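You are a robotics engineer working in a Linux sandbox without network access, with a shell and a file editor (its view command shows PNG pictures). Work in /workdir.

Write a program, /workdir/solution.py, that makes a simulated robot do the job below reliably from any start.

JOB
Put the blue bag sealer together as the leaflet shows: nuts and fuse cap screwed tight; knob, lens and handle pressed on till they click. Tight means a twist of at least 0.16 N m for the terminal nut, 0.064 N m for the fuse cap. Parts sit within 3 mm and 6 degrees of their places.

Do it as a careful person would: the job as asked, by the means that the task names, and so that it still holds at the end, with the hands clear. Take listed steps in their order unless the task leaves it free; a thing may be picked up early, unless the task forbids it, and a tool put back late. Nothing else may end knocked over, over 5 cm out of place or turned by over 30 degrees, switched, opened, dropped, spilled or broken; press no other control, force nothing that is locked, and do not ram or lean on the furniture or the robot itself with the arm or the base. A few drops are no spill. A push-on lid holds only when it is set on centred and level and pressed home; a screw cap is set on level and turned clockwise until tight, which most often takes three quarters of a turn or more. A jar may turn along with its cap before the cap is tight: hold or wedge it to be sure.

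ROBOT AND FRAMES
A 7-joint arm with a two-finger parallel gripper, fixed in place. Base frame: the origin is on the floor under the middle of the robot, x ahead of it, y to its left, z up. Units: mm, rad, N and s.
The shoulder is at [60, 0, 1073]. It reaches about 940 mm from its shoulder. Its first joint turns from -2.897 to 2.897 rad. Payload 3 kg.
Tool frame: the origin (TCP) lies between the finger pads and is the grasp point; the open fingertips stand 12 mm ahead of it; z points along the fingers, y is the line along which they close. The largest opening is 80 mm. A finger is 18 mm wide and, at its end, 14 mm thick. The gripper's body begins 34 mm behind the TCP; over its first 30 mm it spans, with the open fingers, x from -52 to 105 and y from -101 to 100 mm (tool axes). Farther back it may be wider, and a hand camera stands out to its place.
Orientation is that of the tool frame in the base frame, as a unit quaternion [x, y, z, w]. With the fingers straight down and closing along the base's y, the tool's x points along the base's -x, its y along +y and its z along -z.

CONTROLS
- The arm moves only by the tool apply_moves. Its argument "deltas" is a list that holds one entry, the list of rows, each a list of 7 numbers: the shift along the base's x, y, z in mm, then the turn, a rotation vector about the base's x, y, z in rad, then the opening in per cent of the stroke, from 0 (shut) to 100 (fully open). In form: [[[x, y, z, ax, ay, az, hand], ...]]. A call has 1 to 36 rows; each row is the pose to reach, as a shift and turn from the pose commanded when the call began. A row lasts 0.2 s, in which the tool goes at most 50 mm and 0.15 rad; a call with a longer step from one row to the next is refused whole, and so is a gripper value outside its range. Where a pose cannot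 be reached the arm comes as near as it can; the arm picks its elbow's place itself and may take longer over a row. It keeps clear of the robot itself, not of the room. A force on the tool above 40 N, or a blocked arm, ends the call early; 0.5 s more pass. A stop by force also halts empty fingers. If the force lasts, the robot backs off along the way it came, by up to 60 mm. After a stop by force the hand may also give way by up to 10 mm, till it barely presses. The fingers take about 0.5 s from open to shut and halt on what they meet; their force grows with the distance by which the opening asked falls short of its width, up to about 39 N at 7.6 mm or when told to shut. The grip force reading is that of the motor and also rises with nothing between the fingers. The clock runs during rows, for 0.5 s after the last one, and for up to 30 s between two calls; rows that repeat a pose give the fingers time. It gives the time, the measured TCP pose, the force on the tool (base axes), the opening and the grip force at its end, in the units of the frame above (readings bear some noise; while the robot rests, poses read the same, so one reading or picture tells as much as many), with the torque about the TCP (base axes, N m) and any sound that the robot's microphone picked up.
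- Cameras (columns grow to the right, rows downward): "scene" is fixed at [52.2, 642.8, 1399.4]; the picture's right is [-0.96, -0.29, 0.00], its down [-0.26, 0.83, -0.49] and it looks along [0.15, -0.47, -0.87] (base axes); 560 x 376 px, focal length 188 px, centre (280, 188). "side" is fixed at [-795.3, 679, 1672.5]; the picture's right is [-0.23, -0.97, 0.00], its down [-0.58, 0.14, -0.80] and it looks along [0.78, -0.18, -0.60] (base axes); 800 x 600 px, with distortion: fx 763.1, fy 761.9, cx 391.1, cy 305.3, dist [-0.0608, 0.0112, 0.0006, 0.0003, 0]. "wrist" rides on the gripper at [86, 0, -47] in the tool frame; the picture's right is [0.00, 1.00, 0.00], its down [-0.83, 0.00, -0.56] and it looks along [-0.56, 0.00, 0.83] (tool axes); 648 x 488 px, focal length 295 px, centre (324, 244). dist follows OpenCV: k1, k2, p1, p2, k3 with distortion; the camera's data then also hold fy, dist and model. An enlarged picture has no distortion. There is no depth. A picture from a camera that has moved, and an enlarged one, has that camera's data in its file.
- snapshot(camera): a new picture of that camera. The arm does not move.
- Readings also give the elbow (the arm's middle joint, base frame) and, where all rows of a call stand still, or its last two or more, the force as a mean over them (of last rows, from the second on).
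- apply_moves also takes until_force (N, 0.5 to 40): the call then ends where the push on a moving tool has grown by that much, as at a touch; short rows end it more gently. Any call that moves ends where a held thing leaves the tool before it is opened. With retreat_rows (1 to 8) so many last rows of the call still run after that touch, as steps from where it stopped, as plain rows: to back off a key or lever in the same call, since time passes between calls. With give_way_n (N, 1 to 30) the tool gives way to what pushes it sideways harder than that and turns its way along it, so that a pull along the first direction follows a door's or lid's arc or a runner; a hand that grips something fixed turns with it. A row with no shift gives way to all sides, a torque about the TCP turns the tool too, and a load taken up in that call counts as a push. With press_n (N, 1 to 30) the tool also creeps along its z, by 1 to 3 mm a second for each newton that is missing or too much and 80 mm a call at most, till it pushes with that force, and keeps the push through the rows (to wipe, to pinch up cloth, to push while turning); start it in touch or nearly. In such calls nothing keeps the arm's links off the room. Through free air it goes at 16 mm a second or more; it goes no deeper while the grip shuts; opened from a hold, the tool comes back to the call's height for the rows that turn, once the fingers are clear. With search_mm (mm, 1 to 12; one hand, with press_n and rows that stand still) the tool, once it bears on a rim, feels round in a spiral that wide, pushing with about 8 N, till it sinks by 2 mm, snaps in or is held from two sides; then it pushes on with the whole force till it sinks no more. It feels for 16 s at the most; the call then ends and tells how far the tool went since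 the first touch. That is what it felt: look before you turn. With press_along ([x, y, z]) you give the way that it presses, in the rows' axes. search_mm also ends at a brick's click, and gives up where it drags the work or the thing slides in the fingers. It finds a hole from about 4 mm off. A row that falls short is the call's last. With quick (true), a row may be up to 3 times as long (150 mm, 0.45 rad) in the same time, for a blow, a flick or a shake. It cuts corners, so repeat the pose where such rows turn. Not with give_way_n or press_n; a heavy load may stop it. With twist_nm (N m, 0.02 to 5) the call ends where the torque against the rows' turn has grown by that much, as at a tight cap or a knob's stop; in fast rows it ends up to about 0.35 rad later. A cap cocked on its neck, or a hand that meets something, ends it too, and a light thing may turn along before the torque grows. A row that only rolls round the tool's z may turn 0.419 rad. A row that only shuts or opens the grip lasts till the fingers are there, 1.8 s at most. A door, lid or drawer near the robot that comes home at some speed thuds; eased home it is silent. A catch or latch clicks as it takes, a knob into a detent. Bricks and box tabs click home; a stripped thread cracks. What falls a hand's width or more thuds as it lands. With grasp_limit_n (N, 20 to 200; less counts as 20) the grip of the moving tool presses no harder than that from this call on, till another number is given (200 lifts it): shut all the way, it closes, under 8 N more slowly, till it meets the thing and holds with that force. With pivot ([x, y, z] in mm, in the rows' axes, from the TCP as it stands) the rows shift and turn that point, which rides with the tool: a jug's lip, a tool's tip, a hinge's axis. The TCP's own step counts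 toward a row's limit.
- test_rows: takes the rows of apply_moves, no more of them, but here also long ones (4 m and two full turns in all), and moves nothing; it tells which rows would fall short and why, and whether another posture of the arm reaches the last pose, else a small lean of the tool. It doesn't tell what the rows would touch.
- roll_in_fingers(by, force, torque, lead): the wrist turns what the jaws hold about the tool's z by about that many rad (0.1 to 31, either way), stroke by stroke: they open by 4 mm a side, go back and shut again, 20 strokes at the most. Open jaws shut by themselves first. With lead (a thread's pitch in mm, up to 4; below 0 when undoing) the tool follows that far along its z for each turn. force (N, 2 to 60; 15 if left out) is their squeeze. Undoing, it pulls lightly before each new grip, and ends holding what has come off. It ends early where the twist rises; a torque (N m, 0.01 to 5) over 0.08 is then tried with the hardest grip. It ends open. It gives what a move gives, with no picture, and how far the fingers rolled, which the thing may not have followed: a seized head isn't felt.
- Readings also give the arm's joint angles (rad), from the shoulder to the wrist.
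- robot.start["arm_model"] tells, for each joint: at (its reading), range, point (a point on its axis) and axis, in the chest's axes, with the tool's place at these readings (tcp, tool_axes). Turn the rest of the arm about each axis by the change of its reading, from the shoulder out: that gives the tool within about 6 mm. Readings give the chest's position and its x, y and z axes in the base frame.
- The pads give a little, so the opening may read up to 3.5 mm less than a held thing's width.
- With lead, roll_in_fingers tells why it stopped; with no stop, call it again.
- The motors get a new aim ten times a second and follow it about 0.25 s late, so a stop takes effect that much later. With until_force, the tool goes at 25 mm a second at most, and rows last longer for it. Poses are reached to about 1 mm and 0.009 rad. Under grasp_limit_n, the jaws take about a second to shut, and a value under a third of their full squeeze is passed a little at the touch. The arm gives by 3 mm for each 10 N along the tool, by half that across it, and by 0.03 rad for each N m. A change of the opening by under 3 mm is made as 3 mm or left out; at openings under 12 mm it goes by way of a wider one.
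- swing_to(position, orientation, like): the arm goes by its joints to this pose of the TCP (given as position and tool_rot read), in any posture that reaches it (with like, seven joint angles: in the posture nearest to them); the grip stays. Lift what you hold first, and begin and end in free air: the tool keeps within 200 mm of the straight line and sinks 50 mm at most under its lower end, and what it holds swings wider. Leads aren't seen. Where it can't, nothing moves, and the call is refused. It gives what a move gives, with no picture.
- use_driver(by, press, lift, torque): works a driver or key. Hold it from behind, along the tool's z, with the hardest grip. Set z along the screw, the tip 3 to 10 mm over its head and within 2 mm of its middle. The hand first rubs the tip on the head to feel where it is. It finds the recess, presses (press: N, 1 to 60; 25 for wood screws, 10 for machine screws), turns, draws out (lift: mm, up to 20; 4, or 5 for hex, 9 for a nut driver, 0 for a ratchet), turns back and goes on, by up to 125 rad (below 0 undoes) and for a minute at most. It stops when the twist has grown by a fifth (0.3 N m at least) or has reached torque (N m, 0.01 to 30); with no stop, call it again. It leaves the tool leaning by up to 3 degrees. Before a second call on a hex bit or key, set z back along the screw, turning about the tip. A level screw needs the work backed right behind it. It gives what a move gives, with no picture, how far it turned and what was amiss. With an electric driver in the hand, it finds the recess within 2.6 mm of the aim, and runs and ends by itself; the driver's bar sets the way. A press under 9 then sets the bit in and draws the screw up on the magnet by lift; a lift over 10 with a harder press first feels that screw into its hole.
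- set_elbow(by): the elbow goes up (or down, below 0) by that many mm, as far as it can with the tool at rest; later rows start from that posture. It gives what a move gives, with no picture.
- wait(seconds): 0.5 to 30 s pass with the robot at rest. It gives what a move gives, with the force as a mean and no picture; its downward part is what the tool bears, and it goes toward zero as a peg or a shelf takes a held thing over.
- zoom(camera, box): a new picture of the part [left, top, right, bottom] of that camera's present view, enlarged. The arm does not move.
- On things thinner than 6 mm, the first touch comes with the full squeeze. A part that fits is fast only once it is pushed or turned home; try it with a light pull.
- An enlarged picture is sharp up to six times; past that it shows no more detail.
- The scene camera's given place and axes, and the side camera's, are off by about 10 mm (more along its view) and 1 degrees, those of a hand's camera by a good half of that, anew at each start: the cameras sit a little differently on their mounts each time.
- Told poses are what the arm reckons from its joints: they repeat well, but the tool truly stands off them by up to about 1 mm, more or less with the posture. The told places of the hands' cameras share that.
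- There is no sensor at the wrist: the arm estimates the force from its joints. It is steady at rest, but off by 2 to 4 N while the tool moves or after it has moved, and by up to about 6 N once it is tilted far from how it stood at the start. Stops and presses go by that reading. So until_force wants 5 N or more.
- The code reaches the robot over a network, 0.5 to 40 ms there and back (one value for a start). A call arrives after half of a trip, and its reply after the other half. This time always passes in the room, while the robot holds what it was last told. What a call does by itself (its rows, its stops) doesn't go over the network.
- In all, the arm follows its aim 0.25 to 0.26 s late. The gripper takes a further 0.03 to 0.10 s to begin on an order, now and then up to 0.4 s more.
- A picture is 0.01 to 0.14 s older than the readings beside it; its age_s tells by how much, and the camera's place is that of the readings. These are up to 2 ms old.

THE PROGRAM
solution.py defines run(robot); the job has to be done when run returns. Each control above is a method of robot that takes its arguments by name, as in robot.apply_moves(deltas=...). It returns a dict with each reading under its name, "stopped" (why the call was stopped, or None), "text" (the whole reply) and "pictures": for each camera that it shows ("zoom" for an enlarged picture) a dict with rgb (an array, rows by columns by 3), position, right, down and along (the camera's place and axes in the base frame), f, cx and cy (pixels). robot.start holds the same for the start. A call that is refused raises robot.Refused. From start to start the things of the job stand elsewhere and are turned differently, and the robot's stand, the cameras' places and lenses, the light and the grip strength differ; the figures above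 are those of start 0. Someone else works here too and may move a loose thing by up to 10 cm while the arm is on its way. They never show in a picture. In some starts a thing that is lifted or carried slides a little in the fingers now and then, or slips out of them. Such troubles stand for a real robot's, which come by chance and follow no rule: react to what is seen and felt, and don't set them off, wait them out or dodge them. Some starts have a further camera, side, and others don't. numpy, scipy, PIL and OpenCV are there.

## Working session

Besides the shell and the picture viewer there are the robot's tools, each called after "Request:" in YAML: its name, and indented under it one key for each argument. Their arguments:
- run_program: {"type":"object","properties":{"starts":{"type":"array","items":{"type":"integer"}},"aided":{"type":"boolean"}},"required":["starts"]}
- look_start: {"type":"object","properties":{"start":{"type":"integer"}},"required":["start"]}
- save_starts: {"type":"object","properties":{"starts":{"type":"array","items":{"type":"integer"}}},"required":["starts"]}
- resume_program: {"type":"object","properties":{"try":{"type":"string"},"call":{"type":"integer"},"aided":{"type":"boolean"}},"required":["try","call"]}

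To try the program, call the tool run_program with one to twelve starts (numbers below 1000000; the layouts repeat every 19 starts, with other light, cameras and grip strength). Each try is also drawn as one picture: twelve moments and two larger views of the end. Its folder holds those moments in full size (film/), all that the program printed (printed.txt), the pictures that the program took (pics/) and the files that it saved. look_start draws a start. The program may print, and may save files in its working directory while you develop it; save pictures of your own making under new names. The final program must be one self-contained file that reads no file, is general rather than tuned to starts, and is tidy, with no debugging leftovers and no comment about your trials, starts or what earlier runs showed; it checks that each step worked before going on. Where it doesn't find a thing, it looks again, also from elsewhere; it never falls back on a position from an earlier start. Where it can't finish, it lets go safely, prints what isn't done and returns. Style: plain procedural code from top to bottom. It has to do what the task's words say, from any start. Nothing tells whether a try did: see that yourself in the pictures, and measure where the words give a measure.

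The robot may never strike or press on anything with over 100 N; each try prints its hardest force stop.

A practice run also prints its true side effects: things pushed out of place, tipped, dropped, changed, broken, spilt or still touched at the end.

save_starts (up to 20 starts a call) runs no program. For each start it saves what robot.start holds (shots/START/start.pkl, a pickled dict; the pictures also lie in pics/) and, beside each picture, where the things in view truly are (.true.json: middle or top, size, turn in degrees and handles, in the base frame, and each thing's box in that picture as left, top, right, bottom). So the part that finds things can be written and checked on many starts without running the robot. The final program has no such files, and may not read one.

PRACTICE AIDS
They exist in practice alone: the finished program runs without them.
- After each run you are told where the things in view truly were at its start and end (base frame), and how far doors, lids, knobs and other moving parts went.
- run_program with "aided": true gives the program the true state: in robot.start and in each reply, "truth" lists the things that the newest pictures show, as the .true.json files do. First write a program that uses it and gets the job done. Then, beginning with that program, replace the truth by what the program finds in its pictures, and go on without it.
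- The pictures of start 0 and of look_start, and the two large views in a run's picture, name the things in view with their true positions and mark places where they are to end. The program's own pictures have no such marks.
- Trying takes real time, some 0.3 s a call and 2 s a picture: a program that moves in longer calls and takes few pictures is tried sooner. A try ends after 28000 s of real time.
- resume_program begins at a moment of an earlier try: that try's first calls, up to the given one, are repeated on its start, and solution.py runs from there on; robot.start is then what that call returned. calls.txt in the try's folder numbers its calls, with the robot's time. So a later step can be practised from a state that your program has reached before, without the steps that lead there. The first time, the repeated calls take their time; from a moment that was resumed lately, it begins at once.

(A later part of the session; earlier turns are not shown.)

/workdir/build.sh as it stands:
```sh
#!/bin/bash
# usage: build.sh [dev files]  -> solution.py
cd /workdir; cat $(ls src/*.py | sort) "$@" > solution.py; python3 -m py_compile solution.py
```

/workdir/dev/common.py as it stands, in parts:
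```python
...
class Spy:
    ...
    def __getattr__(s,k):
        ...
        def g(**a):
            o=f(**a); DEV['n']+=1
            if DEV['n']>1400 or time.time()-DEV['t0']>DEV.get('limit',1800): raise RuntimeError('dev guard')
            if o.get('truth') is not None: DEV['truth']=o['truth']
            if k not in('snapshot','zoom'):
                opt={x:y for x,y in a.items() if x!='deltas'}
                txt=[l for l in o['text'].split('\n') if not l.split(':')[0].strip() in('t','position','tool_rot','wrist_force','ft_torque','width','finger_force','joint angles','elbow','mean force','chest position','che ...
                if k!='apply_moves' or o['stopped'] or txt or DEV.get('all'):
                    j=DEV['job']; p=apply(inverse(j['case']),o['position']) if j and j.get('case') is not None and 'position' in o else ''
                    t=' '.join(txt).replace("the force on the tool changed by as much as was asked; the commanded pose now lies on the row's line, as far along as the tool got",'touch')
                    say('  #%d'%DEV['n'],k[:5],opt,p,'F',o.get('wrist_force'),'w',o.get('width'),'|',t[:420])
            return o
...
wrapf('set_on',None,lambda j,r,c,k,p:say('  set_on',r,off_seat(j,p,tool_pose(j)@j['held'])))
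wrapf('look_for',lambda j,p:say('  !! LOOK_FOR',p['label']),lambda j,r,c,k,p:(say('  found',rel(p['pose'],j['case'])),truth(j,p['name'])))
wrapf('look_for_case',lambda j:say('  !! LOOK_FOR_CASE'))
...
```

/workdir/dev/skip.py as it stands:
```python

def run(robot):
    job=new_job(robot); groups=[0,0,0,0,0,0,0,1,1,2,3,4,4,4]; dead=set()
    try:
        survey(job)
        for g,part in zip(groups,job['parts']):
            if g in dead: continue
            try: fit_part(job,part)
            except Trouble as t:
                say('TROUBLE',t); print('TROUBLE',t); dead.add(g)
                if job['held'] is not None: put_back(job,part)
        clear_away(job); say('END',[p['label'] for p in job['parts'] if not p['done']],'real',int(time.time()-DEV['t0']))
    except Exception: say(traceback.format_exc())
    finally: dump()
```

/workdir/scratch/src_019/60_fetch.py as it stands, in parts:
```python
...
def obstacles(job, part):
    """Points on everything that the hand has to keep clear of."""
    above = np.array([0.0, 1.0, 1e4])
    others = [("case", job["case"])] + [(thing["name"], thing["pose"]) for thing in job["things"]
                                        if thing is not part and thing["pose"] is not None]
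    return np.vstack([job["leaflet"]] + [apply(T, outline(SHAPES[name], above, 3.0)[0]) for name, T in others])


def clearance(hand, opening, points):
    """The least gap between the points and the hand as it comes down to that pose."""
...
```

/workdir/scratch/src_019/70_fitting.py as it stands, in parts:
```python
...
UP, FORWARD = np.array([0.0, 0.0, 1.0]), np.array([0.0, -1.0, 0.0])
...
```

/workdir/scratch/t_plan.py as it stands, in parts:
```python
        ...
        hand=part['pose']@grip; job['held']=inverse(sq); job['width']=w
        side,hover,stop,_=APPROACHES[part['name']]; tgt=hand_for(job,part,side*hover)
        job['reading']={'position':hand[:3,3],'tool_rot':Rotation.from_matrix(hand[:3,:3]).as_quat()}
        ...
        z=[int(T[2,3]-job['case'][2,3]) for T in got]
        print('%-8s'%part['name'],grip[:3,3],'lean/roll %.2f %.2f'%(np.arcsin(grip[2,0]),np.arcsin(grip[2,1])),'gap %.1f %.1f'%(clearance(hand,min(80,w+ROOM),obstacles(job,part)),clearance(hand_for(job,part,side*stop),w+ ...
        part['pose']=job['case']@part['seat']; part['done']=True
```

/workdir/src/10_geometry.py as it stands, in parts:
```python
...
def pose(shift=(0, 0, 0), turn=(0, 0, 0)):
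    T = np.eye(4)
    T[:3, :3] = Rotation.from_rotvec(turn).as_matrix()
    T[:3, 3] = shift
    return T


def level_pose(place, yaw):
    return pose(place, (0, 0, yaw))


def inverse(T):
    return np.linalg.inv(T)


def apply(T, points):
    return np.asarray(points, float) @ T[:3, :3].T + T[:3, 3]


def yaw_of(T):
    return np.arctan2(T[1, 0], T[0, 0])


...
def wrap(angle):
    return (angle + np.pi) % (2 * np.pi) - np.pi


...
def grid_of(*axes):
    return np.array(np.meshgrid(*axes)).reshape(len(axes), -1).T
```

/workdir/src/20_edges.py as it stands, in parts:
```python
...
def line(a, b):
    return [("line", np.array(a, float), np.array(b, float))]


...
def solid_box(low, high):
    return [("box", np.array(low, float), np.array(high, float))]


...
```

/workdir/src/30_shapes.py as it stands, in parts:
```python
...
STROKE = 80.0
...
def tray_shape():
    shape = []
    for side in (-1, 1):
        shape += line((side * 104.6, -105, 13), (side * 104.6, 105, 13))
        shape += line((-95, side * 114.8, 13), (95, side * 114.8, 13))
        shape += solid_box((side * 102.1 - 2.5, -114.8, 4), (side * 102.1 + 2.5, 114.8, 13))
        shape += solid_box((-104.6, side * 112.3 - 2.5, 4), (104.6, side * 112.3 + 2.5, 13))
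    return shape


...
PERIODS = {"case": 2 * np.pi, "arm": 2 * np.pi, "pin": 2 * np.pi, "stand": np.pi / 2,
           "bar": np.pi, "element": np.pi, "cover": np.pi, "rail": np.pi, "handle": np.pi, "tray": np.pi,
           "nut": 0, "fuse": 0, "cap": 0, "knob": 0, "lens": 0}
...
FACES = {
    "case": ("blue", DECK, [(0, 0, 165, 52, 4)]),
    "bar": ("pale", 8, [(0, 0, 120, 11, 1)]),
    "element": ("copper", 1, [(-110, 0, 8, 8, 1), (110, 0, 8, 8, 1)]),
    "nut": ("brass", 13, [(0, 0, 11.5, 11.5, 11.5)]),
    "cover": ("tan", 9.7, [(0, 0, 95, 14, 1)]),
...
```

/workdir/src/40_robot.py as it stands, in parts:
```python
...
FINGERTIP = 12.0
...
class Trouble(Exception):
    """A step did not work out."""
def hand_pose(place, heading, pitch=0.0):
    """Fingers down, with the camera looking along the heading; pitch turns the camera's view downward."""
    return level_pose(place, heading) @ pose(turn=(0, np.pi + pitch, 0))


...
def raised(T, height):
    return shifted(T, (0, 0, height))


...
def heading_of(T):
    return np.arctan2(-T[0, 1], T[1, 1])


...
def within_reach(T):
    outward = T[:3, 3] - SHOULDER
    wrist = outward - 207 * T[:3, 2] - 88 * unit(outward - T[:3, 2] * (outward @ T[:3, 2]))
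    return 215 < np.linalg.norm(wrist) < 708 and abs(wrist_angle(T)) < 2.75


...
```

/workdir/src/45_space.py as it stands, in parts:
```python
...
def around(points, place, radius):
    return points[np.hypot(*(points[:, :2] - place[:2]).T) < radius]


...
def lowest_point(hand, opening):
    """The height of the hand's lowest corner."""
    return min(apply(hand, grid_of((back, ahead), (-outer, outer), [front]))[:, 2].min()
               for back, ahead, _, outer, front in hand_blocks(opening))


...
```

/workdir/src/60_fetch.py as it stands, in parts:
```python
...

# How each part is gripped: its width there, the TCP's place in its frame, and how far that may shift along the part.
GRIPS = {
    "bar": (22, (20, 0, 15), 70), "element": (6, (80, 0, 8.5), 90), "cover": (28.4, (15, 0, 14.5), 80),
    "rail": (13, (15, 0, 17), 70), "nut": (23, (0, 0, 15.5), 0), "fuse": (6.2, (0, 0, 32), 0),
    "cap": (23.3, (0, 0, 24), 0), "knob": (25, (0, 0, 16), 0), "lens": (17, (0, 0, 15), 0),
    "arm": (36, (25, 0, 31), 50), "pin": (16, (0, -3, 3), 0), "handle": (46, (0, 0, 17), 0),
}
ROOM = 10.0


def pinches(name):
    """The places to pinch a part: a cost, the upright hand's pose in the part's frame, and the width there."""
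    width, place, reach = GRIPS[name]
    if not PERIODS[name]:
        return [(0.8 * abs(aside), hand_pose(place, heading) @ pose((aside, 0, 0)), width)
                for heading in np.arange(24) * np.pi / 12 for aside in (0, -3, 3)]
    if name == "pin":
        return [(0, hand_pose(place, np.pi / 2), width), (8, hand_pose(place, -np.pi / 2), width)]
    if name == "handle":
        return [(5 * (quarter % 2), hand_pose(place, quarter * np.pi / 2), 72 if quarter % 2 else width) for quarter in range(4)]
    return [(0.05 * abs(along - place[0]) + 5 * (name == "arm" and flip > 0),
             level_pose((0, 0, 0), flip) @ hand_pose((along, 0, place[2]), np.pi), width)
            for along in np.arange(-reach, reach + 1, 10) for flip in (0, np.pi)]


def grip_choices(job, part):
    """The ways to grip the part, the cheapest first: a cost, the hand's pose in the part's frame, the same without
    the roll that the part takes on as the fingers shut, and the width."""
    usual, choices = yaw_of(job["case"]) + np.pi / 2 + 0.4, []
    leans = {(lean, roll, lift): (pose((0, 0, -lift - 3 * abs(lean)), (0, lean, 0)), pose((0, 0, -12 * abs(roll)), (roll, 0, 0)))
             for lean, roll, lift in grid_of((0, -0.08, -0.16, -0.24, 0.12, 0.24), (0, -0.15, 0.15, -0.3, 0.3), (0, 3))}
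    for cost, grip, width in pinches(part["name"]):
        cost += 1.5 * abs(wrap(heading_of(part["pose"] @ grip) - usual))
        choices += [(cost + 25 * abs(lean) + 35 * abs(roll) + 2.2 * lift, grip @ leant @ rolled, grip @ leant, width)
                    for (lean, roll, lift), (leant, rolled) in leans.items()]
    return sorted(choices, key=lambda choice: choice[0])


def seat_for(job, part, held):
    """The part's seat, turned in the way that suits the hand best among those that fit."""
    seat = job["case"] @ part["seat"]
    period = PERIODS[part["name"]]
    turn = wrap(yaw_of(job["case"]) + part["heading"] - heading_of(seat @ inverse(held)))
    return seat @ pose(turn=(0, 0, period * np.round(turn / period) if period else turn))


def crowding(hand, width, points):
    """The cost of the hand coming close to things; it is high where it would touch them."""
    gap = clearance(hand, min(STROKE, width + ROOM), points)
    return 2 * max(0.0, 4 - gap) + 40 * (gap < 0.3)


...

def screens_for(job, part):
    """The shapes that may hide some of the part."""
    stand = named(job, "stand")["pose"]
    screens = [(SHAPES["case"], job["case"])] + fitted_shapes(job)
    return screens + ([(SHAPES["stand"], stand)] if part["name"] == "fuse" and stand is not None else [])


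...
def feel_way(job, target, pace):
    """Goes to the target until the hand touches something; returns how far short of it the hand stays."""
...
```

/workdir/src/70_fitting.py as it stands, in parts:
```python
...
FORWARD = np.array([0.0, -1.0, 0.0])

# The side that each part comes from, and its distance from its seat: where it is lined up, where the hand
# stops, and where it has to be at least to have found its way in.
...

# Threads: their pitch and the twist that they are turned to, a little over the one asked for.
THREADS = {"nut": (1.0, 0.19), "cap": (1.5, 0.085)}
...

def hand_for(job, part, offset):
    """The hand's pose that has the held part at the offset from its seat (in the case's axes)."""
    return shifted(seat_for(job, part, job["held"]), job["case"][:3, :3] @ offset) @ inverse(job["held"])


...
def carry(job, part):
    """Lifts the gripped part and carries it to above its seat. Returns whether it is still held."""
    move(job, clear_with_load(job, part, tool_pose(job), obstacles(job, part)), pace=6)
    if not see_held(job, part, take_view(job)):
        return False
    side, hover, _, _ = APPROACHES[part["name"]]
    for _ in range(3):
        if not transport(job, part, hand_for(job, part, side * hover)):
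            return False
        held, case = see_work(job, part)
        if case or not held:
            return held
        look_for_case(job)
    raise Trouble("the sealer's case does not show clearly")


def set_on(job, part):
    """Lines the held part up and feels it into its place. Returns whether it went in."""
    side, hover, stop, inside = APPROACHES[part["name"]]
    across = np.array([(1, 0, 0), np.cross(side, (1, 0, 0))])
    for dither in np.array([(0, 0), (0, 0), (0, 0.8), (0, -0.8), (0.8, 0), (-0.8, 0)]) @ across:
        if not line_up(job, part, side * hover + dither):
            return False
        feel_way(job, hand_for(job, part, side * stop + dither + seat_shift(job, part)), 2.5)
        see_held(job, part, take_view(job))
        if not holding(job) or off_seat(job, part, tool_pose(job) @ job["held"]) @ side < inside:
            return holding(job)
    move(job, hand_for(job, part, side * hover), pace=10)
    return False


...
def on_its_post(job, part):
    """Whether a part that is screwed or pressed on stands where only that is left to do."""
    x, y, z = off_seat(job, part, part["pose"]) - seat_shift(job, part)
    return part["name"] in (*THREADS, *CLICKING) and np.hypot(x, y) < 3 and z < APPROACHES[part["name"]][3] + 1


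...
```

```bash
cd /workdir; cat > ed.py <<'E'
def sub(path, old, new):
    s=open(path).read(); assert s.count(old)==1,(path,old,s.count(old)); open(path,'w').write(s.replace(old,new))
def between(path, a, b, new):
    s=open(path).read(); i=s.index(a); j=s.index(b,i) if b else len(s); open(path,'w').write(s[:i]+new+s[j:])
E
python3 - <<'E'
from ed import *
between('src/60_fetch.py','# How each part is gripped','def seat_for','''# How each part is gripped: its width there, the TCP's place in its frame, and how far that may shift along the part.
GRIPS = {
    "bar": (22, (30, 0, 8.5), 90), "element": (6, (80, 0, 6.5), 90), "cover": (28.4, (30, 0, 10), 80),
    "rail": (13, (30, 0, 16.5), 70), "nut": (23, (0, 0, 15.5), 0), "fuse": (6.2, (0, 0, 32), 0),
    "cap": (23.3, (0, 0, 22), 0), "knob": (25, (0, 0, 15), 0), "lens": (17, (0, 0, 15), 0),
    "arm": (36, (25, 0, 31), 50), "pin": (16, (0, -3, 3), 0), "handle": (46, (0, 0, 17), 0),
}
ROOM = 10.0
BEARER_X = 47.0


def pinches(name):
    """The places to pinch a part: a cost, the upright hand's pose in the part's frame, and the width there."""
    width, place, reach = GRIPS[name]
    if not PERIODS[name]:
        return [(0.8 * abs(aside), hand_pose(place, heading) @ pose((aside, 0, 0)), width)
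                for heading in np.arange(24) * np.pi / 12 for aside in (0, -3, 3)]
    if name == "pin":
        return [(0, hand_pose(place, np.pi / 2), width), (8, hand_pose(place, -np.pi / 2), width)]
    if name == "handle":
        return [(5 * (quarter % 2), hand_pose(place, quarter * np.pi / 2), 72 if quarter % 2 else width) for quarter in range(4)]
    return [(0.05 * abs(along - place[0]) + 5 * (name == "arm" and flip > 0)
             + 15 * (place[2] < FINGERTIP and abs(abs(along) - BEARER_X) < 16),
             level_pose((0, 0, 0), flip) @ hand_pose((along, 0, place[2]), np.pi), width)
            for along in np.arange(-reach, reach + 1, 10) for flip in (0, np.pi)]


def grip_choices(job, part):
    """The ways to grip the part, the cheapest first: a cost, the hand's pose in the part's frame, the same without
    the roll that the part takes on as the fingers shut, and the width."""
    width, place, _ = GRIPS[part["name"]]
    overlap = min(FACES[part["name"]][1], 35) + 8 * (part["name"] == "pin") + FINGERTIP - place[2]
    variants = [(25 * abs(lean) + 35 * abs(roll) + 1.5 * lift, pose((0, 0, -lift), (0, lean, 0)), pose(turn=(roll, 0, 0)))
                for lean, roll, lift in grid_of((0, -0.08, -0.16, -0.24, 0.12, 0.24), (0, -0.15, 0.15, -0.3, 0.3), (0, 2.5, 5, 7.5))
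                if lift + abs(roll) * width / 2 < overlap - 3]
    usual, choices = yaw_of(job["case"]) + np.pi / 2 + 0.4, []
    for cost, grip, width in pinches(part["name"]):
        cost += 1.5 * abs(wrap(heading_of(part["pose"] @ grip) - usual))
        choices += [(cost + extra, grip @ leant @ rolled, grip @ leant, width) for extra, leant, rolled in variants]
    return sorted(choices, key=lambda choice: choice[0])


''')
between('src/60_fetch.py','def crowding','def screens_for','''def crowding(job, hand, width, points):
    """The cost of the hand coming close to things; it is high where it would touch them."""
    opening = min(STROKE, width + ROOM)
    gap = clearance(hand, opening, points)
    return 2 * max(0.0, 3 - gap) + 40 * (gap < 0.3) + 100 * (lowest_point(hand, opening) < job["case"][2, 3] + 0.3)


def choose_grip(job, part):
    """The best way to grip the part, with room for the hand both where the part lies and at its seat."""
    points, best = obstacles(job, part), (np.inf,)
    here, there = (around(points, T[:3, 3], 220) for T in (part["pose"], job["case"] @ part["seat"]))
    for cost, grip, square, width in grip_choices(job, part):
        if cost > best[0]:
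            break
        hand = part["pose"] @ grip
        seated = raised(seat_for(job, part, inverse(square)) @ square, stop_distance(part, inverse(square)) + 0.5)
        if within_reach(hand) and within_reach(seated):
            cost += crowding(job, hand, width, here)
            cost += 20 * (cost < best[0] and clearance(seated, width + 6, there) < -0.7)
            best = min(best, (cost, grip, square, width), key=lambda choice: choice[0])
    if len(best) == 1:
        raise Trouble(f"the {part['label']} is out of reach")
    return best[1:]


''')
between('src/70_fitting.py','# The side that each part','# Threads:','''# The side that each part comes from, its distance from its seat where it is lined up, and how near it has to come
# to where the hand stops to have found its way in.
APPROACHES = {
    "bar": (UP, 24, 3), "element": (UP, 17, 2.5), "nut": (UP, 14, 8.5), "cover": (UP, 13, 3),
    "rail": (UP, 16, 2), "fuse": (UP, 22, 4.5), "cap": (UP, 29, 5.5), "knob": (UP, 15, 6.5),
    "lens": (UP, 14, 6.5), "arm": (UP, 45, 3.5), "pin": (FORWARD, 61, 2), "handle": (UP, 14, 4.5),
}

# How low over a strip's seat the fingertips can go; the strip settles the rest of the way when it is let go.
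FLOORS = {"bar": 0.8, "element": 1.0, "cover": 0.0, "rail": 10.6}

''')
sub('src/70_fitting.py','def hand_for(','''def stop_distance(part, held):
    """How far from its seat the held part is where the hand stops."""
    return max(-0.5, FLOORS.get(part["name"], -np.inf) - apply(inverse(held), FINGERTIP * UP)[2])


def hand_for(''')
sub('src/70_fitting.py','side, hover, _, _ = APPROACHES','side, hover, _ = APPROACHES')
sub('src/70_fitting.py','side, hover, stop, inside = APPROACHES','side, hover, inside = APPROACHES')
sub('src/70_fitting.py','''        feel_way(job, hand_for(job, part, side * stop''','''        stop = stop_distance(part, job["held"])
        feel_way(job, hand_for(job, part, side * stop''')
sub('src/70_fitting.py','@ side < inside:','@ side < stop + inside:')
sub('src/70_fitting.py','z < APPROACHES[part["name"]][3] + 1','z < APPROACHES[part["name"]][2] + 0.5')
sub('src/30_shapes.py','''    shape = []
    for side in (-1, 1):
        shape += line((side * 104.6''','''    shape = solid_box((-100, -110, 3), (100, 110, 4))
    for side in (-1, 1):
        shape += line((side * 104.6''')
sub('scratch/t_plan.py','side,hover,stop,_=APPROACHES[part[\'name\']];','side,hover,_=APPROACHES[part[\'name\']]; stop=stop_distance(part,job[\'held\']);')
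sub('scratch/t_plan.py',",len(z),z[::max(1,len(z)//10)],z[-1])",",max(z))")
E
./build.sh; ./py scratch/t_plan.py 019_start8 019_start9 | tail -n +2
```

```text
bar      [30.   0.   8.5] lean/roll -0.00 0.00 gap 8.9 0.6 wrist 0.2 0.0s 0.3s 128
element  [30.   0.   6.5] lean/roll -0.00 0.00 gap 5.3 1.0 wrist 0.2 0.0s 0.3s 133
nut      [ 0.   0.  15.5] lean/roll -0.00 0.00 gap 2.9 4.0 wrist -0.6 0.0s 0.3s 112
nut      [ 0.   0.  15.5] lean/roll -0.00 0.00 gap 3.1 4.0 wrist -0.4 0.0s 0.2s 101
cover    [30.  0. 10.] lean/roll -0.00 0.00 gap 4.6 0.8 wrist 0.3 0.0s 0.2s 132
rail     [40.   0.  16.5] lean/roll -0.00 0.00 gap 8.2 -0.1 wrist 0.3 0.0s 0.3s 136
rail     [30.   0.  16.5] lean/roll -0.00 0.00 gap 41.5 -0.1 wrist 0.3 0.0s 0.3s 136
fuse     [ 0.  0. 32.] lean/roll -0.00 0.00 gap 7.5 1.3 wrist 0.2 0.1s 0.4s 120
cap      [ 0.  0. 22.] lean/roll -0.00 0.00 gap 7.4 7.1 wrist -0.2 0.1s 0.3s 123
knob     [ 0.  0. 15.] lean/roll -0.00 0.00 gap 2.6 4.3 wrist 0.1 0.1s 0.2s 98
lens     [ 0.  0. 15.] lean/roll -0.00 0.00 gap 3.4 3.8 wrist 1.2 0.0s 0.2s 94
arm      [20.  0. 31.] lean/roll -0.00 -0.30 gap 12.2 10.5 wrist 0.8 0.5s 0.2s 152
pin      [ 0. -3.  3.] lean/roll -0.00 0.00 gap 4.7 -1.0 wrist -0.4 0.0s 0.5s 134
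handle   [ 0.  0. 17.] lean/roll -0.00 0.00 gap 6.3 8.0 wrist 1.0 0.0s 0.1s 140
bar      [30.   0.   8.5] lean/roll -0.00 0.00 gap 8.9 0.6 wrist 0.1 0.0s 0.3s 128
element  [80.   0.   6.5] lean/roll -0.00 0.00 gap 5.5 1.0 wrist 0.2 0.0s 0.3s 126
nut      [ 0.   0.  15.5] lean/roll -0.00 0.00 gap 3.4 4.0 wrist 0.8 0.1s 0.4s 112
nut      [ 0.   0.  15.5] lean/roll -0.00 0.00 gap 3.5 4.0 wrist 0.6 0.0s 0.1s 101
cover    [30.  0. 10.] lean/roll -0.00 0.00 gap 3.8 0.8 wrist 0.2 0.0s 0.3s 132
rail     [30.   0.  16.5] lean/roll -0.00 0.00 gap 8.0 -0.1 wrist 0.2 0.0s 0.3s 136
rail     [30.   0.  16.5] lean/roll -0.00 0.00 gap 51.8 -0.1 wrist 0.2 0.0s 0.3s 136
fuse     [ 0.  0. 32.] lean/roll -0.00 0.00 gap 7.5 1.3 wrist 0.3 0.1s 0.3s 120
cap      [ 0.  3. 22.] lean/roll -0.00 0.00 gap 4.1 7.1 wrist -0.4 0.1s 0.3s 124
knob     [ 0.  0. 15.] lean/roll -0.00 0.00 gap 3.0 4.3 wrist 0.2 0.1s 0.2s 98
lens     [ 3. -0. 15.] lean/roll -0.00 0.00 gap 4.0 3.8 wrist 1.4 0.1s 0.2s 94
arm      [10.  0. 31.] lean/roll 0.12 -0.15 gap 2.9 12.1 wrist 0.5 0.3s 0.2s 152
pin      [ 0. -3.  3.] lean/roll -0.00 0.00 gap 4.1 -1.0 wrist -0.3 0.0s 0.4s 134
handle   [ 0.  -0.  19.5] lean/roll -0.00 -0.15 gap 1.7 9.3 wrist 1.6 0.1s 0.1s 144
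```

```bash
cd /workdir; python3 - <<'E'
from ed import *
sub('src/60_fetch.py','there) < -0.7)','there) < -1.2)')
sub('dev/common.py',"DEV.get('limit',1800)","DEV.get('limit',2400)")
E
cat > rep.py <<'E'
import sys,re,glob
# usage: rep.py RUN  -> only the unusual lines of each start
for d in sorted(glob.glob('/workdir/runs/%s_start*'%sys.argv[1]),key=lambda d:int(d.split('start')[-1])):
    try: L=open(d+'/dev.txt').read().split('\n')
    except: print(d,'no log'); continue
    print('=====',d.split('/')[-1]); head=None; out=[]; show=0
    for l in L:
        if l.startswith('## '): head=l[3:]; continue
        odd=re.search(r'!!|False|left the|passed its limit|out of reach|TROUBLE|END|Error|blocked|thud|crack|TURN|NUDGE',l) and 'case#' not in l and 'grip False' not in l or (show and ('TRUE' in l or 'found' in l))
        m=re.match(r'\s+held#\d+ True \S+ \S+ \[([^\]]*)\] \[([^\]]*)\]',l)
        if m and (max(abs(float(x)) for x in m[1].split())>2.2 or max(abs(float(x)) for x in m[2].split())>40): odd=True
        if 'grip False' in l: odd=True
        if 'LOOK_FOR ' in l or 'INSPECT' in l and 'False' in l: show=1
        elif 'TRUE' not in l and 'found' not in l and 'spotted' not in l and 'case#' not in l and 'search' not in l: show=0
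        if odd:
            l=re.sub(r'\s+',' ',l).replace('; the commanded pose is now the measured one','').replace("{'until_force': 8.0}",'uf')
            out.append((head,l[:125]))
    last=None; n=0; cap=int(sys.argv[2]) if len(sys.argv)>2 else 7
    for h,l in out:
        if h!=last: n=0; print(' ##',h); last=h
        n+=1
        if n<=cap or 'END' in l or 'TROUBLE' in l: print('  ',l)
E
./build.sh dev/common.py dev/skip.py
```

```text
(no output)
```

Request:
run_program:
  starts: [5,7,10,11,8,9,12,13,16,18]
  aided: true

```text
start 5: the program ran to its end; ended at 1075 s after 719 calls; force stops 2, the hardest at 42 N; side effects: none; picture: runs/020_start5/film.png
truly, at the start (base frame, mm): blue sealer case middle [506.0, 383.0, 757.0], turned -47.0 degrees; insulating bar middle [181.0, 513.0, 718.0], turned -45.0 degrees; heating element middle [211.0, 543.0, 715.0], turned -45.0 degrees; clamp rail middle [273.0, 605.0, 718.0], turned -45.0 degrees; clamp rail middle [301.0, 634.0, 718.0], turned -45.0 degrees; strip cover middle [242.0, 574.0, 719.0], turned -45.0 degrees; ceramic fuse middle [665.0, 30.0, 722.0], turned -50.0 degrees; blue pressure arm middle [397.0, 290.0, 724.0], turned -39.0 degrees; hinge pin middle [760.0, 110.0, 720.0], turned -50.0 degrees; terminal nut middle [593.0, 115.0, 712.0], turned -107.0 degrees; terminal nut middle [672.0, 131.0, 712.0], turned 161.0 degrees; fuse cap middle [687.0, 67.0, 719.0], turned 91.0 degrees; timer knob middle [748.0, 152.0, 714.0], turned -56.0 degrees; lamp lens middle [668.0, -10.0, 713.0], turned 88.0 degrees; arm handle middle [699.0, 193.0, 716.0], turned -50.0 degrees; knob tray middle [679.0, 121.0, 712.0], turned -50.0 degrees
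truly, at the end (base frame, mm): blue sealer case middle [440.0, 462.0, 757.0], turned -49.0 degrees; insulating bar middle [125.0, 566.0, 718.0], turned -41.0 degrees; heating element middle [153.0, 597.0, 715.0], turned -42.0 degrees; clamp rail middle [211.0, 663.0, 718.0], turned -42.0 degrees; clamp rail middle [238.0, 692.0, 718.0], turned -42.0 degrees; strip cover middle [182.0, 630.0, 719.0], turned -42.0 degrees; blue pressure arm middle [450.0, 470.0, 793.0], turned -49.0 degrees; hinge pin middle [688.0, 157.0, 722.0], turned -43.0 degrees; terminal nut middle [528.0, 168.0, 712.0], turned -108.0 degrees; terminal nut middle [606.0, 182.0, 712.0], turned 162.0 degrees; fuse cap middle [374.0, 485.0, 784.0], turned 43.0 degrees; timer knob middle [435.0, 412.0, 773.0], turned -118.0 degrees; lamp lens middle [449.0, 354.0, 709.0], turned -122.0 degrees; arm handle middle [632.0, 243.0, 716.0], turned -48.0 degrees; icing crumb middle [557.0, 641.0, 943.0], turned -45.0 degrees; broken biscuit middle [577.0, 637.0, 944.0], turned -45.0 degrees
TROUBLE the insulating bar does not sit right
TROUBLE the lamp lens does not sit right
TROUBLE the pressure arm does not sit right

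start 7: the program ran to its end; ended at 1473 s after 731 calls; force stops 0; side effects: none; picture: runs/020_start7/film.png
truly, at the start (base frame, mm): blue sealer case middle [455.0, 535.0, 757.0], turned -45.0 degrees; insulating bar middle [82.0, 671.0, 718.0], turned -49.0 degrees; heating element middle [114.0, 699.0, 715.0], turned -49.0 degrees; clamp rail middle [180.0, 757.0, 718.0], turned -49.0 degrees; clamp rail middle [210.0, 783.0, 718.0], turned -49.0 degrees; strip cover middle [147.0, 728.0, 719.0], turned -49.0 degrees; ceramic fuse middle [645.0, 138.0, 722.0], turned -43.0 degrees; blue pressure arm middle [388.0, 401.0, 724.0], turned -36.0 degrees; hinge pin middle [730.0, 229.0, 720.0], turned -43.0 degrees; terminal nut middle [550.0, 219.0, 712.0], turned -43.0 degrees; terminal nut middle [585.0, 165.0, 712.0], turned -179.0 degrees; fuse cap middle [593.0, 265.0, 719.0], turned -43.0 degrees; timer knob middle [637.0, 225.0, 714.0], turned -43.0 degrees; lamp lens middle [603.0, 351.0, 709.0], turned 157.0 degrees; arm handle middle [660.0, 304.0, 716.0], turned -43.0 degrees; knob tray middle [649.0, 230.0, 712.0], turned -43.0 degrees
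truly, at the end (base frame, mm): blue sealer case middle [447.0, 543.0, 757.0], turned -45.0 degrees; insulating bar middle [481.0, 527.0, 766.0], turned -45.0 degrees; heating element middle [481.0, 527.0, 771.0], turned -45.0 degrees; clamp rail middle [466.0, 511.0, 766.0], turned -45.0 degrees; clamp rail middle [496.0, 542.0, 766.0], turned -45.0 degrees; strip cover middle [487.0, 522.0, 768.0], turned -45.0 degrees; blue pressure arm middle [455.0, 553.0, 799.0], turned -45.0 degrees; hinge pin middle [782.0, 343.0, 721.0], turned -44.0 degrees; terminal nut middle [403.0, 604.0, 778.0], turned -116.0 degrees; terminal nut middle [558.0, 449.0, 778.0], turned 132.0 degrees; fuse cap middle [623.0, 394.0, 732.0], turned -49.0 degrees; timer knob middle [679.0, 354.0, 726.0], turned -51.0 degrees; lamp lens middle [603.0, 351.0, 709.0], turned 157.0 degrees; arm handle middle [732.0, 404.0, 724.0], turned -53.0 degrees; icing crumb middle [524.0, 758.0, 942.0], turned -45.0 degrees; broken biscuit middle [507.0, 779.0, 944.0], turned -45.0 degrees
TROUBLE the fuse is not in sight
TROUBLE the timer knob is not in sight
TROUBLE the lamp lens is not in sight
TROUBLE the pressure arm does not sit right

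start 10: the program ran to its end; ended at 593 s after 311 calls; force stops 0; side effects: none; picture: runs/020_start10/film.png
truly, at the start (base frame, mm): blue sealer case middle [412.0, 410.0, 757.0], turned -45.0 degrees; insulating bar middle [85.0, 552.0, 718.0], turned -45.0 degrees; heating element middle [115.0, 582.0, 715.0], turned -45.0 degrees; clamp rail middle [177.0, 644.0, 718.0], turned -45.0 degrees; clamp rail middle [206.0, 673.0, 718.0], turned -45.0 degrees; strip cover middle [146.0, 613.0, 719.0], turned -45.0 degrees; ceramic fuse middle [569.0, 61.0, 722.0], turned -46.0 degrees; blue pressure arm middle [297.0, 313.0, 724.0], turned 119.0 degrees; hinge pin middle [659.0, 147.0, 720.0], turned -46.0 degrees; terminal nut middle [407.0, 149.0, 708.0], turned -76.0 degrees; terminal nut middle [482.0, 133.0, 712.0], turned 110.0 degrees; fuse cap middle [525.0, 70.0, 719.0], turned 9.0 degrees; timer knob middle [535.0, 152.0, 714.0], turned 132.0 degrees; lamp lens middle [590.0, 130.0, 713.0], turned 72.0 degrees; arm handle middle [593.0, 226.0, 716.0], turned -46.0 degrees; icing crumb middle [451.0, 676.0, 943.0], turned -45.0 degrees
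truly, at the end (base frame, mm): blue sealer case middle [411.0, 410.0, 757.0], turned -45.0 degrees; insulating bar middle [84.0, 551.0, 718.0], turned -45.0 degrees; heating element middle [114.0, 581.0, 715.0], turned -45.0 degrees; clamp rail middle [176.0, 643.0, 718.0], turned -45.0 degrees; clamp rail middle [204.0, 671.0, 718.0], turned -45.0 degrees; strip cover middle [145.0, 612.0, 719.0], turned -45.0 degrees; blue pressure arm middle [427.0, 410.0, 797.0], turned -45.0 degrees; hinge pin middle [659.0, 147.0, 720.0], turned -46.0 degrees; terminal nut middle [407.0, 149.0, 708.0], turned -76.0 degrees; terminal nut middle [482.0, 133.0, 712.0], turned 110.0 degrees; fuse cap middle [343.0, 427.0, 784.0], turned 9.0 degrees; timer knob middle [410.0, 360.0, 773.0], turned 103.0 degrees; lamp lens middle [467.0, 303.0, 771.0], turned 57.0 degrees; arm handle middle [593.0, 226.0, 716.0], turned -46.0 degrees; knob tray middle [578.0, 153.0, 712.0], turned -46.0 degrees; bag sealer leaflet middle [700.0, 389.0, 841.0], turned -45.0 degrees
TROUBLE the insulating bar does not sit right
TROUBLE the pressure arm is not in sight

start 11: the program ran to its end; ended at 1215 s after 546 calls; force stops 0; side effects: none; picture: runs/020_start11/film.png
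truly, at the start (base frame, mm): blue sealer case middle [389.0, 399.0, 757.0], turned -41.0 degrees; insulating bar middle [65.0, 555.0, 718.0], turned -38.0 degrees; heating element middle [91.0, 588.0, 715.0], turned -38.0 degrees; clamp rail middle [145.0, 657.0, 718.0], turned -38.0 degrees; clamp rail middle [170.0, 688.0, 718.0], turned -38.0 degrees; strip cover middle [118.0, 622.0, 719.0], turned -38.0 degrees; ceramic fuse middle [559.0, 67.0, 722.0], turned -44.0 degrees; blue pressure arm middle [319.0, 302.0, 724.0], turned -42.0 degrees; hinge pin middle [647.0, 155.0, 720.0], turned -44.0 degrees; terminal nut middle [535.0, 203.0, 712.0], turned -83.0 degrees; terminal nut middle [509.0, 109.0, 712.0], turned -44.0 degrees; fuse cap middle [552.0, 127.0, 719.0], turned 29.0 degrees; timer knob middle [573.0, 169.0, 714.0], turned -125.0 degrees; lamp lens middle [621.0, 88.0, 713.0], turned -67.0 degrees; arm handle middle [579.0, 232.0, 716.0], turned -44.0 degrees; icing crumb middle [451.0, 676.0, 943.0], turned -45.0 degrees
truly, at the end (base frame, mm): blue sealer case middle [389.0, 398.0, 757.0], turned -41.0 degrees; insulating bar middle [423.0, 384.0, 766.0], turned -41.0 degrees; heating element middle [423.0, 383.0, 771.0], turned -41.0 degrees; clamp rail middle [437.0, 400.0, 766.0], turned -41.0 degrees; clamp rail middle [408.0, 367.0, 766.0], turned -41.0 degrees; strip cover middle [424.0, 384.0, 768.0], turned -41.0 degrees; blue pressure arm middle [328.0, 314.0, 724.0], turned -40.0 degrees; hinge pin middle [647.0, 155.0, 720.0], turned -44.0 degrees; terminal nut middle [505.0, 311.0, 778.0], turned -142.0 degrees; terminal nut middle [340.0, 456.0, 778.0], turned -104.0 degrees; fuse cap middle [320.0, 410.0, 784.0], turned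 -1.0 degrees; timer knob middle [391.0, 347.0, 773.0], turned -156.0 degrees; lamp lens middle [451.0, 294.0, 771.0], turned -160.0 degrees; arm handle middle [579.0, 232.0, 716.0], turned -44.0 degrees; knob tray middle [566.0, 159.0, 712.0], turned -44.0 degrees; icing crumb middle [451.0, 676.0, 943.0], turned -45.0 degrees
TROUBLE the pressure arm does not sit right

start 8: the program ran to its end; ended at 522 s after 302 calls; force stops 0; side effects: none; picture: runs/020_start8/film.png
truly, at the start (base frame, mm): blue sealer case middle [440.0, 516.0, 757.0], turned -43.0 degrees; insulating bar middle [106.0, 653.0, 718.0], turned -40.0 degrees; heating element middle [133.0, 685.0, 715.0], turned -40.0 degrees; clamp rail middle [190.0, 752.0, 718.0], turned -40.0 degrees; clamp rail middle [216.0, 783.0, 718.0], turned -40.0 degrees; strip cover middle [161.0, 719.0, 719.0], turned -40.0 degrees; blue pressure arm middle [369.0, 407.0, 724.0], turned -38.0 degrees; hinge pin middle [700.0, 261.0, 720.0], turned -45.0 degrees; terminal nut middle [509.0, 193.0, 708.0], turned 33.0 degrees; terminal nut middle [573.0, 182.0, 712.0], turned 22.0 degrees; fuse cap middle [530.0, 236.0, 719.0], turned -37.0 degrees; timer knob middle [607.0, 260.0, 714.0], turned -45.0 degrees; lamp lens middle [622.0, 106.0, 709.0], turned 126.0 degrees; arm handle middle [633.0, 339.0, 716.0], turned -45.0 degrees; strip tray middle [160.0, 717.0, 708.0], turned -40.0 degrees
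truly, at the end (base frame, mm): blue sealer case middle [439.0, 515.0, 757.0], turned -43.0 degrees; insulating bar middle [105.0, 653.0, 718.0], turned -40.0 degrees; heating element middle [133.0, 685.0, 715.0], turned -40.0 degrees; clamp rail middle [189.0, 752.0, 718.0], turned -40.0 degrees; clamp rail middle [215.0, 782.0, 718.0], turned -40.0 degrees; strip cover middle [161.0, 718.0, 719.0], turned -40.0 degrees; blue pressure arm middle [376.0, 416.0, 724.0], turned -36.0 degrees; hinge pin middle [700.0, 261.0, 720.0], turned -45.0 degrees; terminal nut middle [509.0, 193.0, 708.0], turned 33.0 degrees; terminal nut middle [573.0, 182.0, 712.0], turned 22.0 degrees; fuse cap middle [370.0, 530.0, 784.0], turned -52.0 degrees; timer knob middle [440.0, 465.0, 773.0], turned -75.0 degrees; lamp lens middle [498.0, 410.0, 771.0], turned 47.0 degrees; arm handle middle [633.0, 339.0, 716.0], turned -45.0 degrees; knob tray middle [619.0, 265.0, 712.0], turned -45.0 degrees; bag sealer leaflet middle [742.0, 502.0, 841.0], turned -45.0 degrees
TROUBLE the insulating bar does not sit right
TROUBLE the pressure arm does not sit right

start 9: the program ran to its end; ended at 1410 s after 633 calls; force stops 0; side effects: none; picture: runs/020_start9/film.png
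truly, at the start (base frame, mm): blue sealer case middle [485.0, 487.0, 757.0], turned -44.0 degrees; insulating bar middle [124.0, 639.0, 718.0], turned -47.0 degrees; heating element middle [155.0, 667.0, 715.0], turned -47.0 degrees; clamp rail middle [220.0, 727.0, 718.0], turned -47.0 degrees; clamp rail middle [250.0, 754.0, 718.0], turned -47.0 degrees; strip cover middle [188.0, 697.0, 719.0], turned -47.0 degrees; ceramic fuse middle [647.0, 138.0, 722.0], turned -45.0 degrees; blue pressure arm middle [381.0, 401.0, 724.0], turned -56.0 degrees; hinge pin middle [735.0, 226.0, 720.0], turned -45.0 degrees; terminal nut middle [568.0, 244.0, 712.0], turned -148.0 degrees; terminal nut middle [598.0, 180.0, 712.0], turned -45.0 degrees; fuse cap middle [550.0, 195.0, 719.0], turned -151.0 degrees; timer knob middle [642.0, 225.0, 714.0], turned -45.0 degrees; lamp lens middle [699.0, 112.0, 709.0], turned -174.0 degrees; arm handle middle [671.0, 316.0, 716.0], turned -14.0 degrees; knob tray middle [654.0, 230.0, 712.0], turned -45.0 degrees
truly, at the end (base frame, mm): blue sealer case middle [486.0, 486.0, 757.0], turned -44.0 degrees; insulating bar middle [520.0, 471.0, 766.0], turned -44.0 degrees; heating element middle [520.0, 470.0, 771.0], turned -44.0 degrees; clamp rail middle [505.0, 454.0, 766.0], turned -43.0 degrees; clamp rail middle [535.0, 486.0, 766.0], turned -43.0 degrees; strip cover middle [526.0, 466.0, 768.0], turned -43.0 degrees; blue pressure arm middle [495.0, 494.0, 795.0], turned -44.0 degrees; hinge pin middle [393.0, 587.0, 797.0], turned -43.0 degrees; terminal nut middle [599.0, 395.0, 778.0], turned 122.0 degrees; terminal nut middle [440.0, 546.0, 778.0], turned -127.0 degrees; fuse cap middle [418.0, 501.0, 784.0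], turned -151.0 degrees; timer knob middle [487.0, 435.0, 773.0], turned -74.0 degrees; lamp lens middle [545.0, 380.0, 771.0], turned 96.0 degrees; arm handle middle [671.0, 315.0, 716.0], turned -14.0 degrees; strip tray middle [186.0, 695.0, 708.0], turned -48.0 degrees; crumpled film bag middle [329.0, 919.0, 710.0], its own corners [[338.0, 852.0, 710.0], [393.0, 896.0, 711.0], [323.0, 982.0, 709.0], [269.0, 938.0, 709.0]], 100% lying open
TROUBLE the hinge pin is not in sight

start 12: the program ran to its end; ended at 677 s after 380 calls; force stops 0; side effects: none; picture: runs/020_start12/film.png
truly, at the start (base frame, mm): blue sealer case middle [483.0, 497.0, 757.0], turned -48.0 degrees; insulating bar middle [132.0, 641.0, 718.0], turned -47.0 degrees; heating element middle [162.0, 669.0, 715.0], turned -47.0 degrees; clamp rail middle [227.0, 729.0, 718.0], turned -47.0 degrees; clamp rail middle [256.0, 756.0, 718.0], turned -47.0 degrees; strip cover middle [194.0, 699.0, 719.0], turned -47.0 degrees; ceramic fuse middle [654.0, 127.0, 722.0], turned -47.0 degrees; blue pressure arm middle [416.0, 407.0, 724.0], turned 137.0 degrees; hinge pin middle [746.0, 211.0, 720.0], turned -47.0 degrees; terminal nut middle [675.0, 214.0, 712.0], turned 4.0 degrees; terminal nut middle [593.0, 222.0, 712.0], turned -37.0 degrees; fuse cap middle [709.0, 137.0, 719.0], turned 141.0 degrees; timer knob middle [602.0, 281.0, 714.0], turned 78.0 degrees; lamp lens middle [674.0, 100.0, 713.0], turned 122.0 degrees; arm handle middle [682.0, 291.0, 716.0], turned -47.0 degrees; ring biscuit middle [857.0, -27.0, 727.0], turned -95.0 degrees
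truly, at the end (base frame, mm): blue sealer case middle [482.0, 496.0, 757.0], turned -48.0 degrees; insulating bar middle [131.0, 640.0, 718.0], turned -47.0 degrees; heating element middle [161.0, 669.0, 715.0], turned -47.0 degrees; clamp rail middle [226.0, 729.0, 718.0], turned -47.0 degrees; clamp rail middle [255.0, 756.0, 718.0], turned -47.0 degrees; strip cover middle [194.0, 699.0, 719.0], turned -47.0 degrees; blue pressure arm middle [432.0, 423.0, 724.0], turned 135.0 degrees; hinge pin middle [746.0, 211.0, 720.0], turned -47.0 degrees; terminal nut middle [675.0, 214.0, 712.0], turned 4.0 degrees; terminal nut middle [594.0, 222.0, 712.0], turned -37.0 degrees; fuse cap middle [415.0, 517.0, 784.0], turned 112.0 degrees; timer knob middle [478.0, 446.0, 773.0], turned -12.0 degrees; lamp lens middle [531.0, 387.0, 771.0], turned 36.0 degrees; arm handle middle [682.0, 291.0, 716.0], turned -47.0 degrees; icing crumb middle [585.0, 728.0, 942.0], turned -37.0 degrees; icing crumb middle [544.0, 747.0, 943.0], turned -37.0 degrees
TROUBLE the insulating bar does not sit right
TROUBLE the pressure arm does not sit right

start 13: the program ran to its end; ended at 655 s after 413 calls; force stops 0; side effects: none; picture: runs/020_start13/film.png
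truly, at the start (base frame, mm): blue sealer case middle [417.0, 418.0, 757.0], turned -43.0 degrees; insulating bar middle [70.0, 543.0, 718.0], turned -48.0 degrees; heating element middle [102.0, 571.0, 715.0], turned -48.0 degrees; clamp rail middle [167.0, 630.0, 718.0], turned -48.0 degrees; clamp rail middle [197.0, 656.0, 718.0], turned -48.0 degrees; strip cover middle [135.0, 600.0, 719.0], turned -48.0 degrees; ceramic fuse middle [579.0, 50.0, 722.0], turned -50.0 degrees; blue pressure arm middle [347.0, 319.0, 724.0], turned 126.0 degrees; hinge pin middle [674.0, 130.0, 720.0], turned -50.0 degrees; terminal nut middle [494.0, 142.0, 712.0], turned -50.0 degrees; terminal nut middle [513.0, 104.0, 712.0], turned 91.0 degrees; fuse cap middle [562.0, 166.0, 719.0], turned -20.0 degrees; timer knob middle [605.0, 129.0, 714.0], turned -74.0 degrees; lamp lens middle [627.0, 68.0, 713.0], turned -135.0 degrees; arm handle middle [614.0, 213.0, 716.0], turned -50.0 degrees; knob tray middle [594.0, 141.0, 712.0], turned -50.0 degrees
truly, at the end (base frame, mm): blue sealer case middle [416.0, 418.0, 757.0], turned -43.0 degrees; insulating bar middle [69.0, 543.0, 718.0], turned -48.0 degrees; heating element middle [100.0, 571.0, 715.0], turned -48.0 degrees; clamp rail middle [166.0, 629.0, 718.0], turned -48.0 degrees; clamp rail middle [196.0, 656.0, 718.0], turned -48.0 degrees; strip cover middle [133.0, 600.0, 719.0], turned -48.0 degrees; blue pressure arm middle [422.0, 429.0, 797.0], turned -43.0 degrees; hinge pin middle [674.0, 130.0, 720.0], turned -50.0 degrees; terminal nut middle [494.0, 142.0, 712.0], turned -50.0 degrees; terminal nut middle [513.0, 104.0, 712.0], turned 91.0 degrees; fuse cap middle [347.0, 433.0, 784.0], turned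 -50.0 degrees; timer knob middle [417.0, 368.0, 773.0], turned -74.0 degrees; lamp lens middle [475.0, 313.0, 771.0], turned 153.0 degrees; arm handle middle [614.0, 213.0, 716.0], turned -50.0 degrees; broken biscuit middle [471.0, 673.0, 944.0], turned -45.0 degrees; serving spoon middle [519.0, 663.0, 982.0], turned 86.0 degrees
TROUBLE the insulating bar does not sit right
TROUBLE the pressure arm does not sit right

start 16: the program ran to its end; ended at 636 s after 400 calls; force stops 0; side effects: none; picture: runs/020_start16/film.png
truly, at the start (base frame, mm): blue sealer case middle [736.0, 37.0, 757.0], turned -91.0 degrees; insulating bar middle [589.0, 418.0, 718.0], turned -97.0 degrees; heating element middle [631.0, 413.0, 715.0], turned -97.0 degrees; clamp rail middle [718.0, 403.0, 718.0], turned -97.0 degrees; clamp rail middle [757.0, 398.0, 718.0], turned -97.0 degrees; strip cover middle [674.0, 408.0, 719.0], turned -97.0 degrees; ceramic fuse middle [608.0, -339.0, 722.0], turned -87.0 degrees; blue pressure arm middle [589.0, 73.0, 724.0], turned -92.0 degrees; hinge pin middle [733.0, -333.0, 720.0], turned -87.0 degrees; terminal nut middle [649.0, -291.0, 712.0], turned 20.0 degrees; terminal nut middle [623.0, -159.0, 708.0], turned -157.0 degrees; fuse cap middle [673.0, -230.0, 719.0], turned 6.0 degrees; timer knob middle [745.0, -290.0, 714.0], turned -177.0 degrees; lamp lens middle [579.0, -299.0, 713.0], turned 123.0 degrees; arm handle middle [735.0, -230.0, 716.0], turned -87.0 degrees
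truly, at the end (base frame, mm): blue sealer case middle [735.0, 37.0, 757.0], turned -91.0 degrees; insulating bar middle [587.0, 419.0, 718.0], turned -97.0 degrees; heating element middle [629.0, 414.0, 715.0], turned -97.0 degrees; clamp rail middle [716.0, 403.0, 718.0], turned -97.0 degrees; clamp rail middle [756.0, 399.0, 718.0], turned -97.0 degrees; strip cover middle [673.0, 409.0, 719.0], turned -97.0 degrees; ceramic fuse middle [700.0, 97.0, 778.0], turned -108.0 degrees; blue pressure arm middle [747.0, 36.0, 793.0], turned -91.0 degrees; hinge pin middle [733.0, -333.0, 720.0], turned -87.0 degrees; terminal nut middle [649.0, -291.0, 712.0], turned 20.0 degrees; terminal nut middle [623.0, -159.0, 708.0], turned -157.0 degrees; fuse cap middle [701.0, 97.0, 784.0], turned -24.0 degrees; timer knob middle [699.0, 2.0, 773.0], turned 108.0 degrees; lamp lens middle [697.0, -78.0, 771.0], turned 123.0 degrees; arm handle middle [735.0, -230.0, 716.0], turned -87.0 degrees; bag sealer leaflet middle [937.0, -180.0, 841.0], turned -91.0 degrees
TROUBLE the insulating bar does not sit right
TROUBLE the pressure arm does not sit right

start 18: the program ran to its end; ended at 629 s after 384 calls; force stops 0; side effects: none; picture: runs/020_start18/film.png
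truly, at the start (base frame, mm): blue sealer case middle [528.0, -160.0, 757.0], turned -89.0 degrees; insulating bar middle [383.0, 239.0, 718.0], turned -95.0 degrees; heating element middle [425.0, 235.0, 715.0], turned -95.0 degrees; clamp rail middle [512.0, 228.0, 718.0], turned -95.0 degrees; clamp rail middle [552.0, 225.0, 718.0], turned -95.0 degrees; strip cover middle [469.0, 232.0, 719.0], turned -95.0 degrees; ceramic fuse middle [393.0, -558.0, 722.0], turned -87.0 degrees; blue pressure arm middle [416.0, -112.0, 724.0], turned -96.0 degrees; hinge pin middle [517.0, -553.0, 720.0], turned -87.0 degrees; terminal nut middle [370.0, -488.0, 712.0], turned 54.0 degrees; terminal nut middle [450.0, -559.0, 712.0], turned 28.0 degrees; fuse cap middle [371.0, -427.0, 719.0], turned 164.0 degrees; timer knob middle [455.0, -501.0, 714.0], turned 130.0 degrees; lamp lens middle [360.0, -565.0, 713.0], turned -148.0 degrees; arm handle middle [520.0, -450.0, 716.0], turned -87.0 degrees; knob tray middle [460.0, -495.0, 712.0], turned -87.0 degrees
truly, at the end (base frame, mm): blue sealer case middle [527.0, -159.0, 757.0], turned -89.0 degrees; insulating bar middle [380.0, 240.0, 718.0], turned -95.0 degrees; heating element middle [422.0, 236.0, 715.0], turned -95.0 degrees; clamp rail middle [510.0, 229.0, 718.0], turned -95.0 degrees; clamp rail middle [549.0, 225.0, 718.0], turned -95.0 degrees; strip cover middle [466.0, 232.0, 719.0], turned -95.0 degrees; blue pressure arm middle [539.0, -160.0, 793.0], turned -89.0 degrees; hinge pin middle [517.0, -553.0, 720.0], turned -87.0 degrees; terminal nut middle [370.0, -488.0, 712.0], turned 54.0 degrees; terminal nut middle [450.0, -559.0, 712.0], turned 28.0 degrees; fuse cap middle [490.0, -100.0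, 784.0], turned 135.0 degrees; timer knob middle [491.0, -195.0, 773.0], turned 101.0 degrees; lamp lens middle [492.0, -275.0, 771.0], turned -146.0 degrees; arm handle middle [520.0, -450.0, 716.0], turned -87.0 degrees; bag sealer leaflet middle [720.0, -370.0, 841.0], turned -90.0 degrees; serving spoon middle [786.0, -48.0, 982.0], turned 41.0 degrees
TROUBLE the insulating bar does not sit right
TROUBLE the pressure arm does not sit right
```

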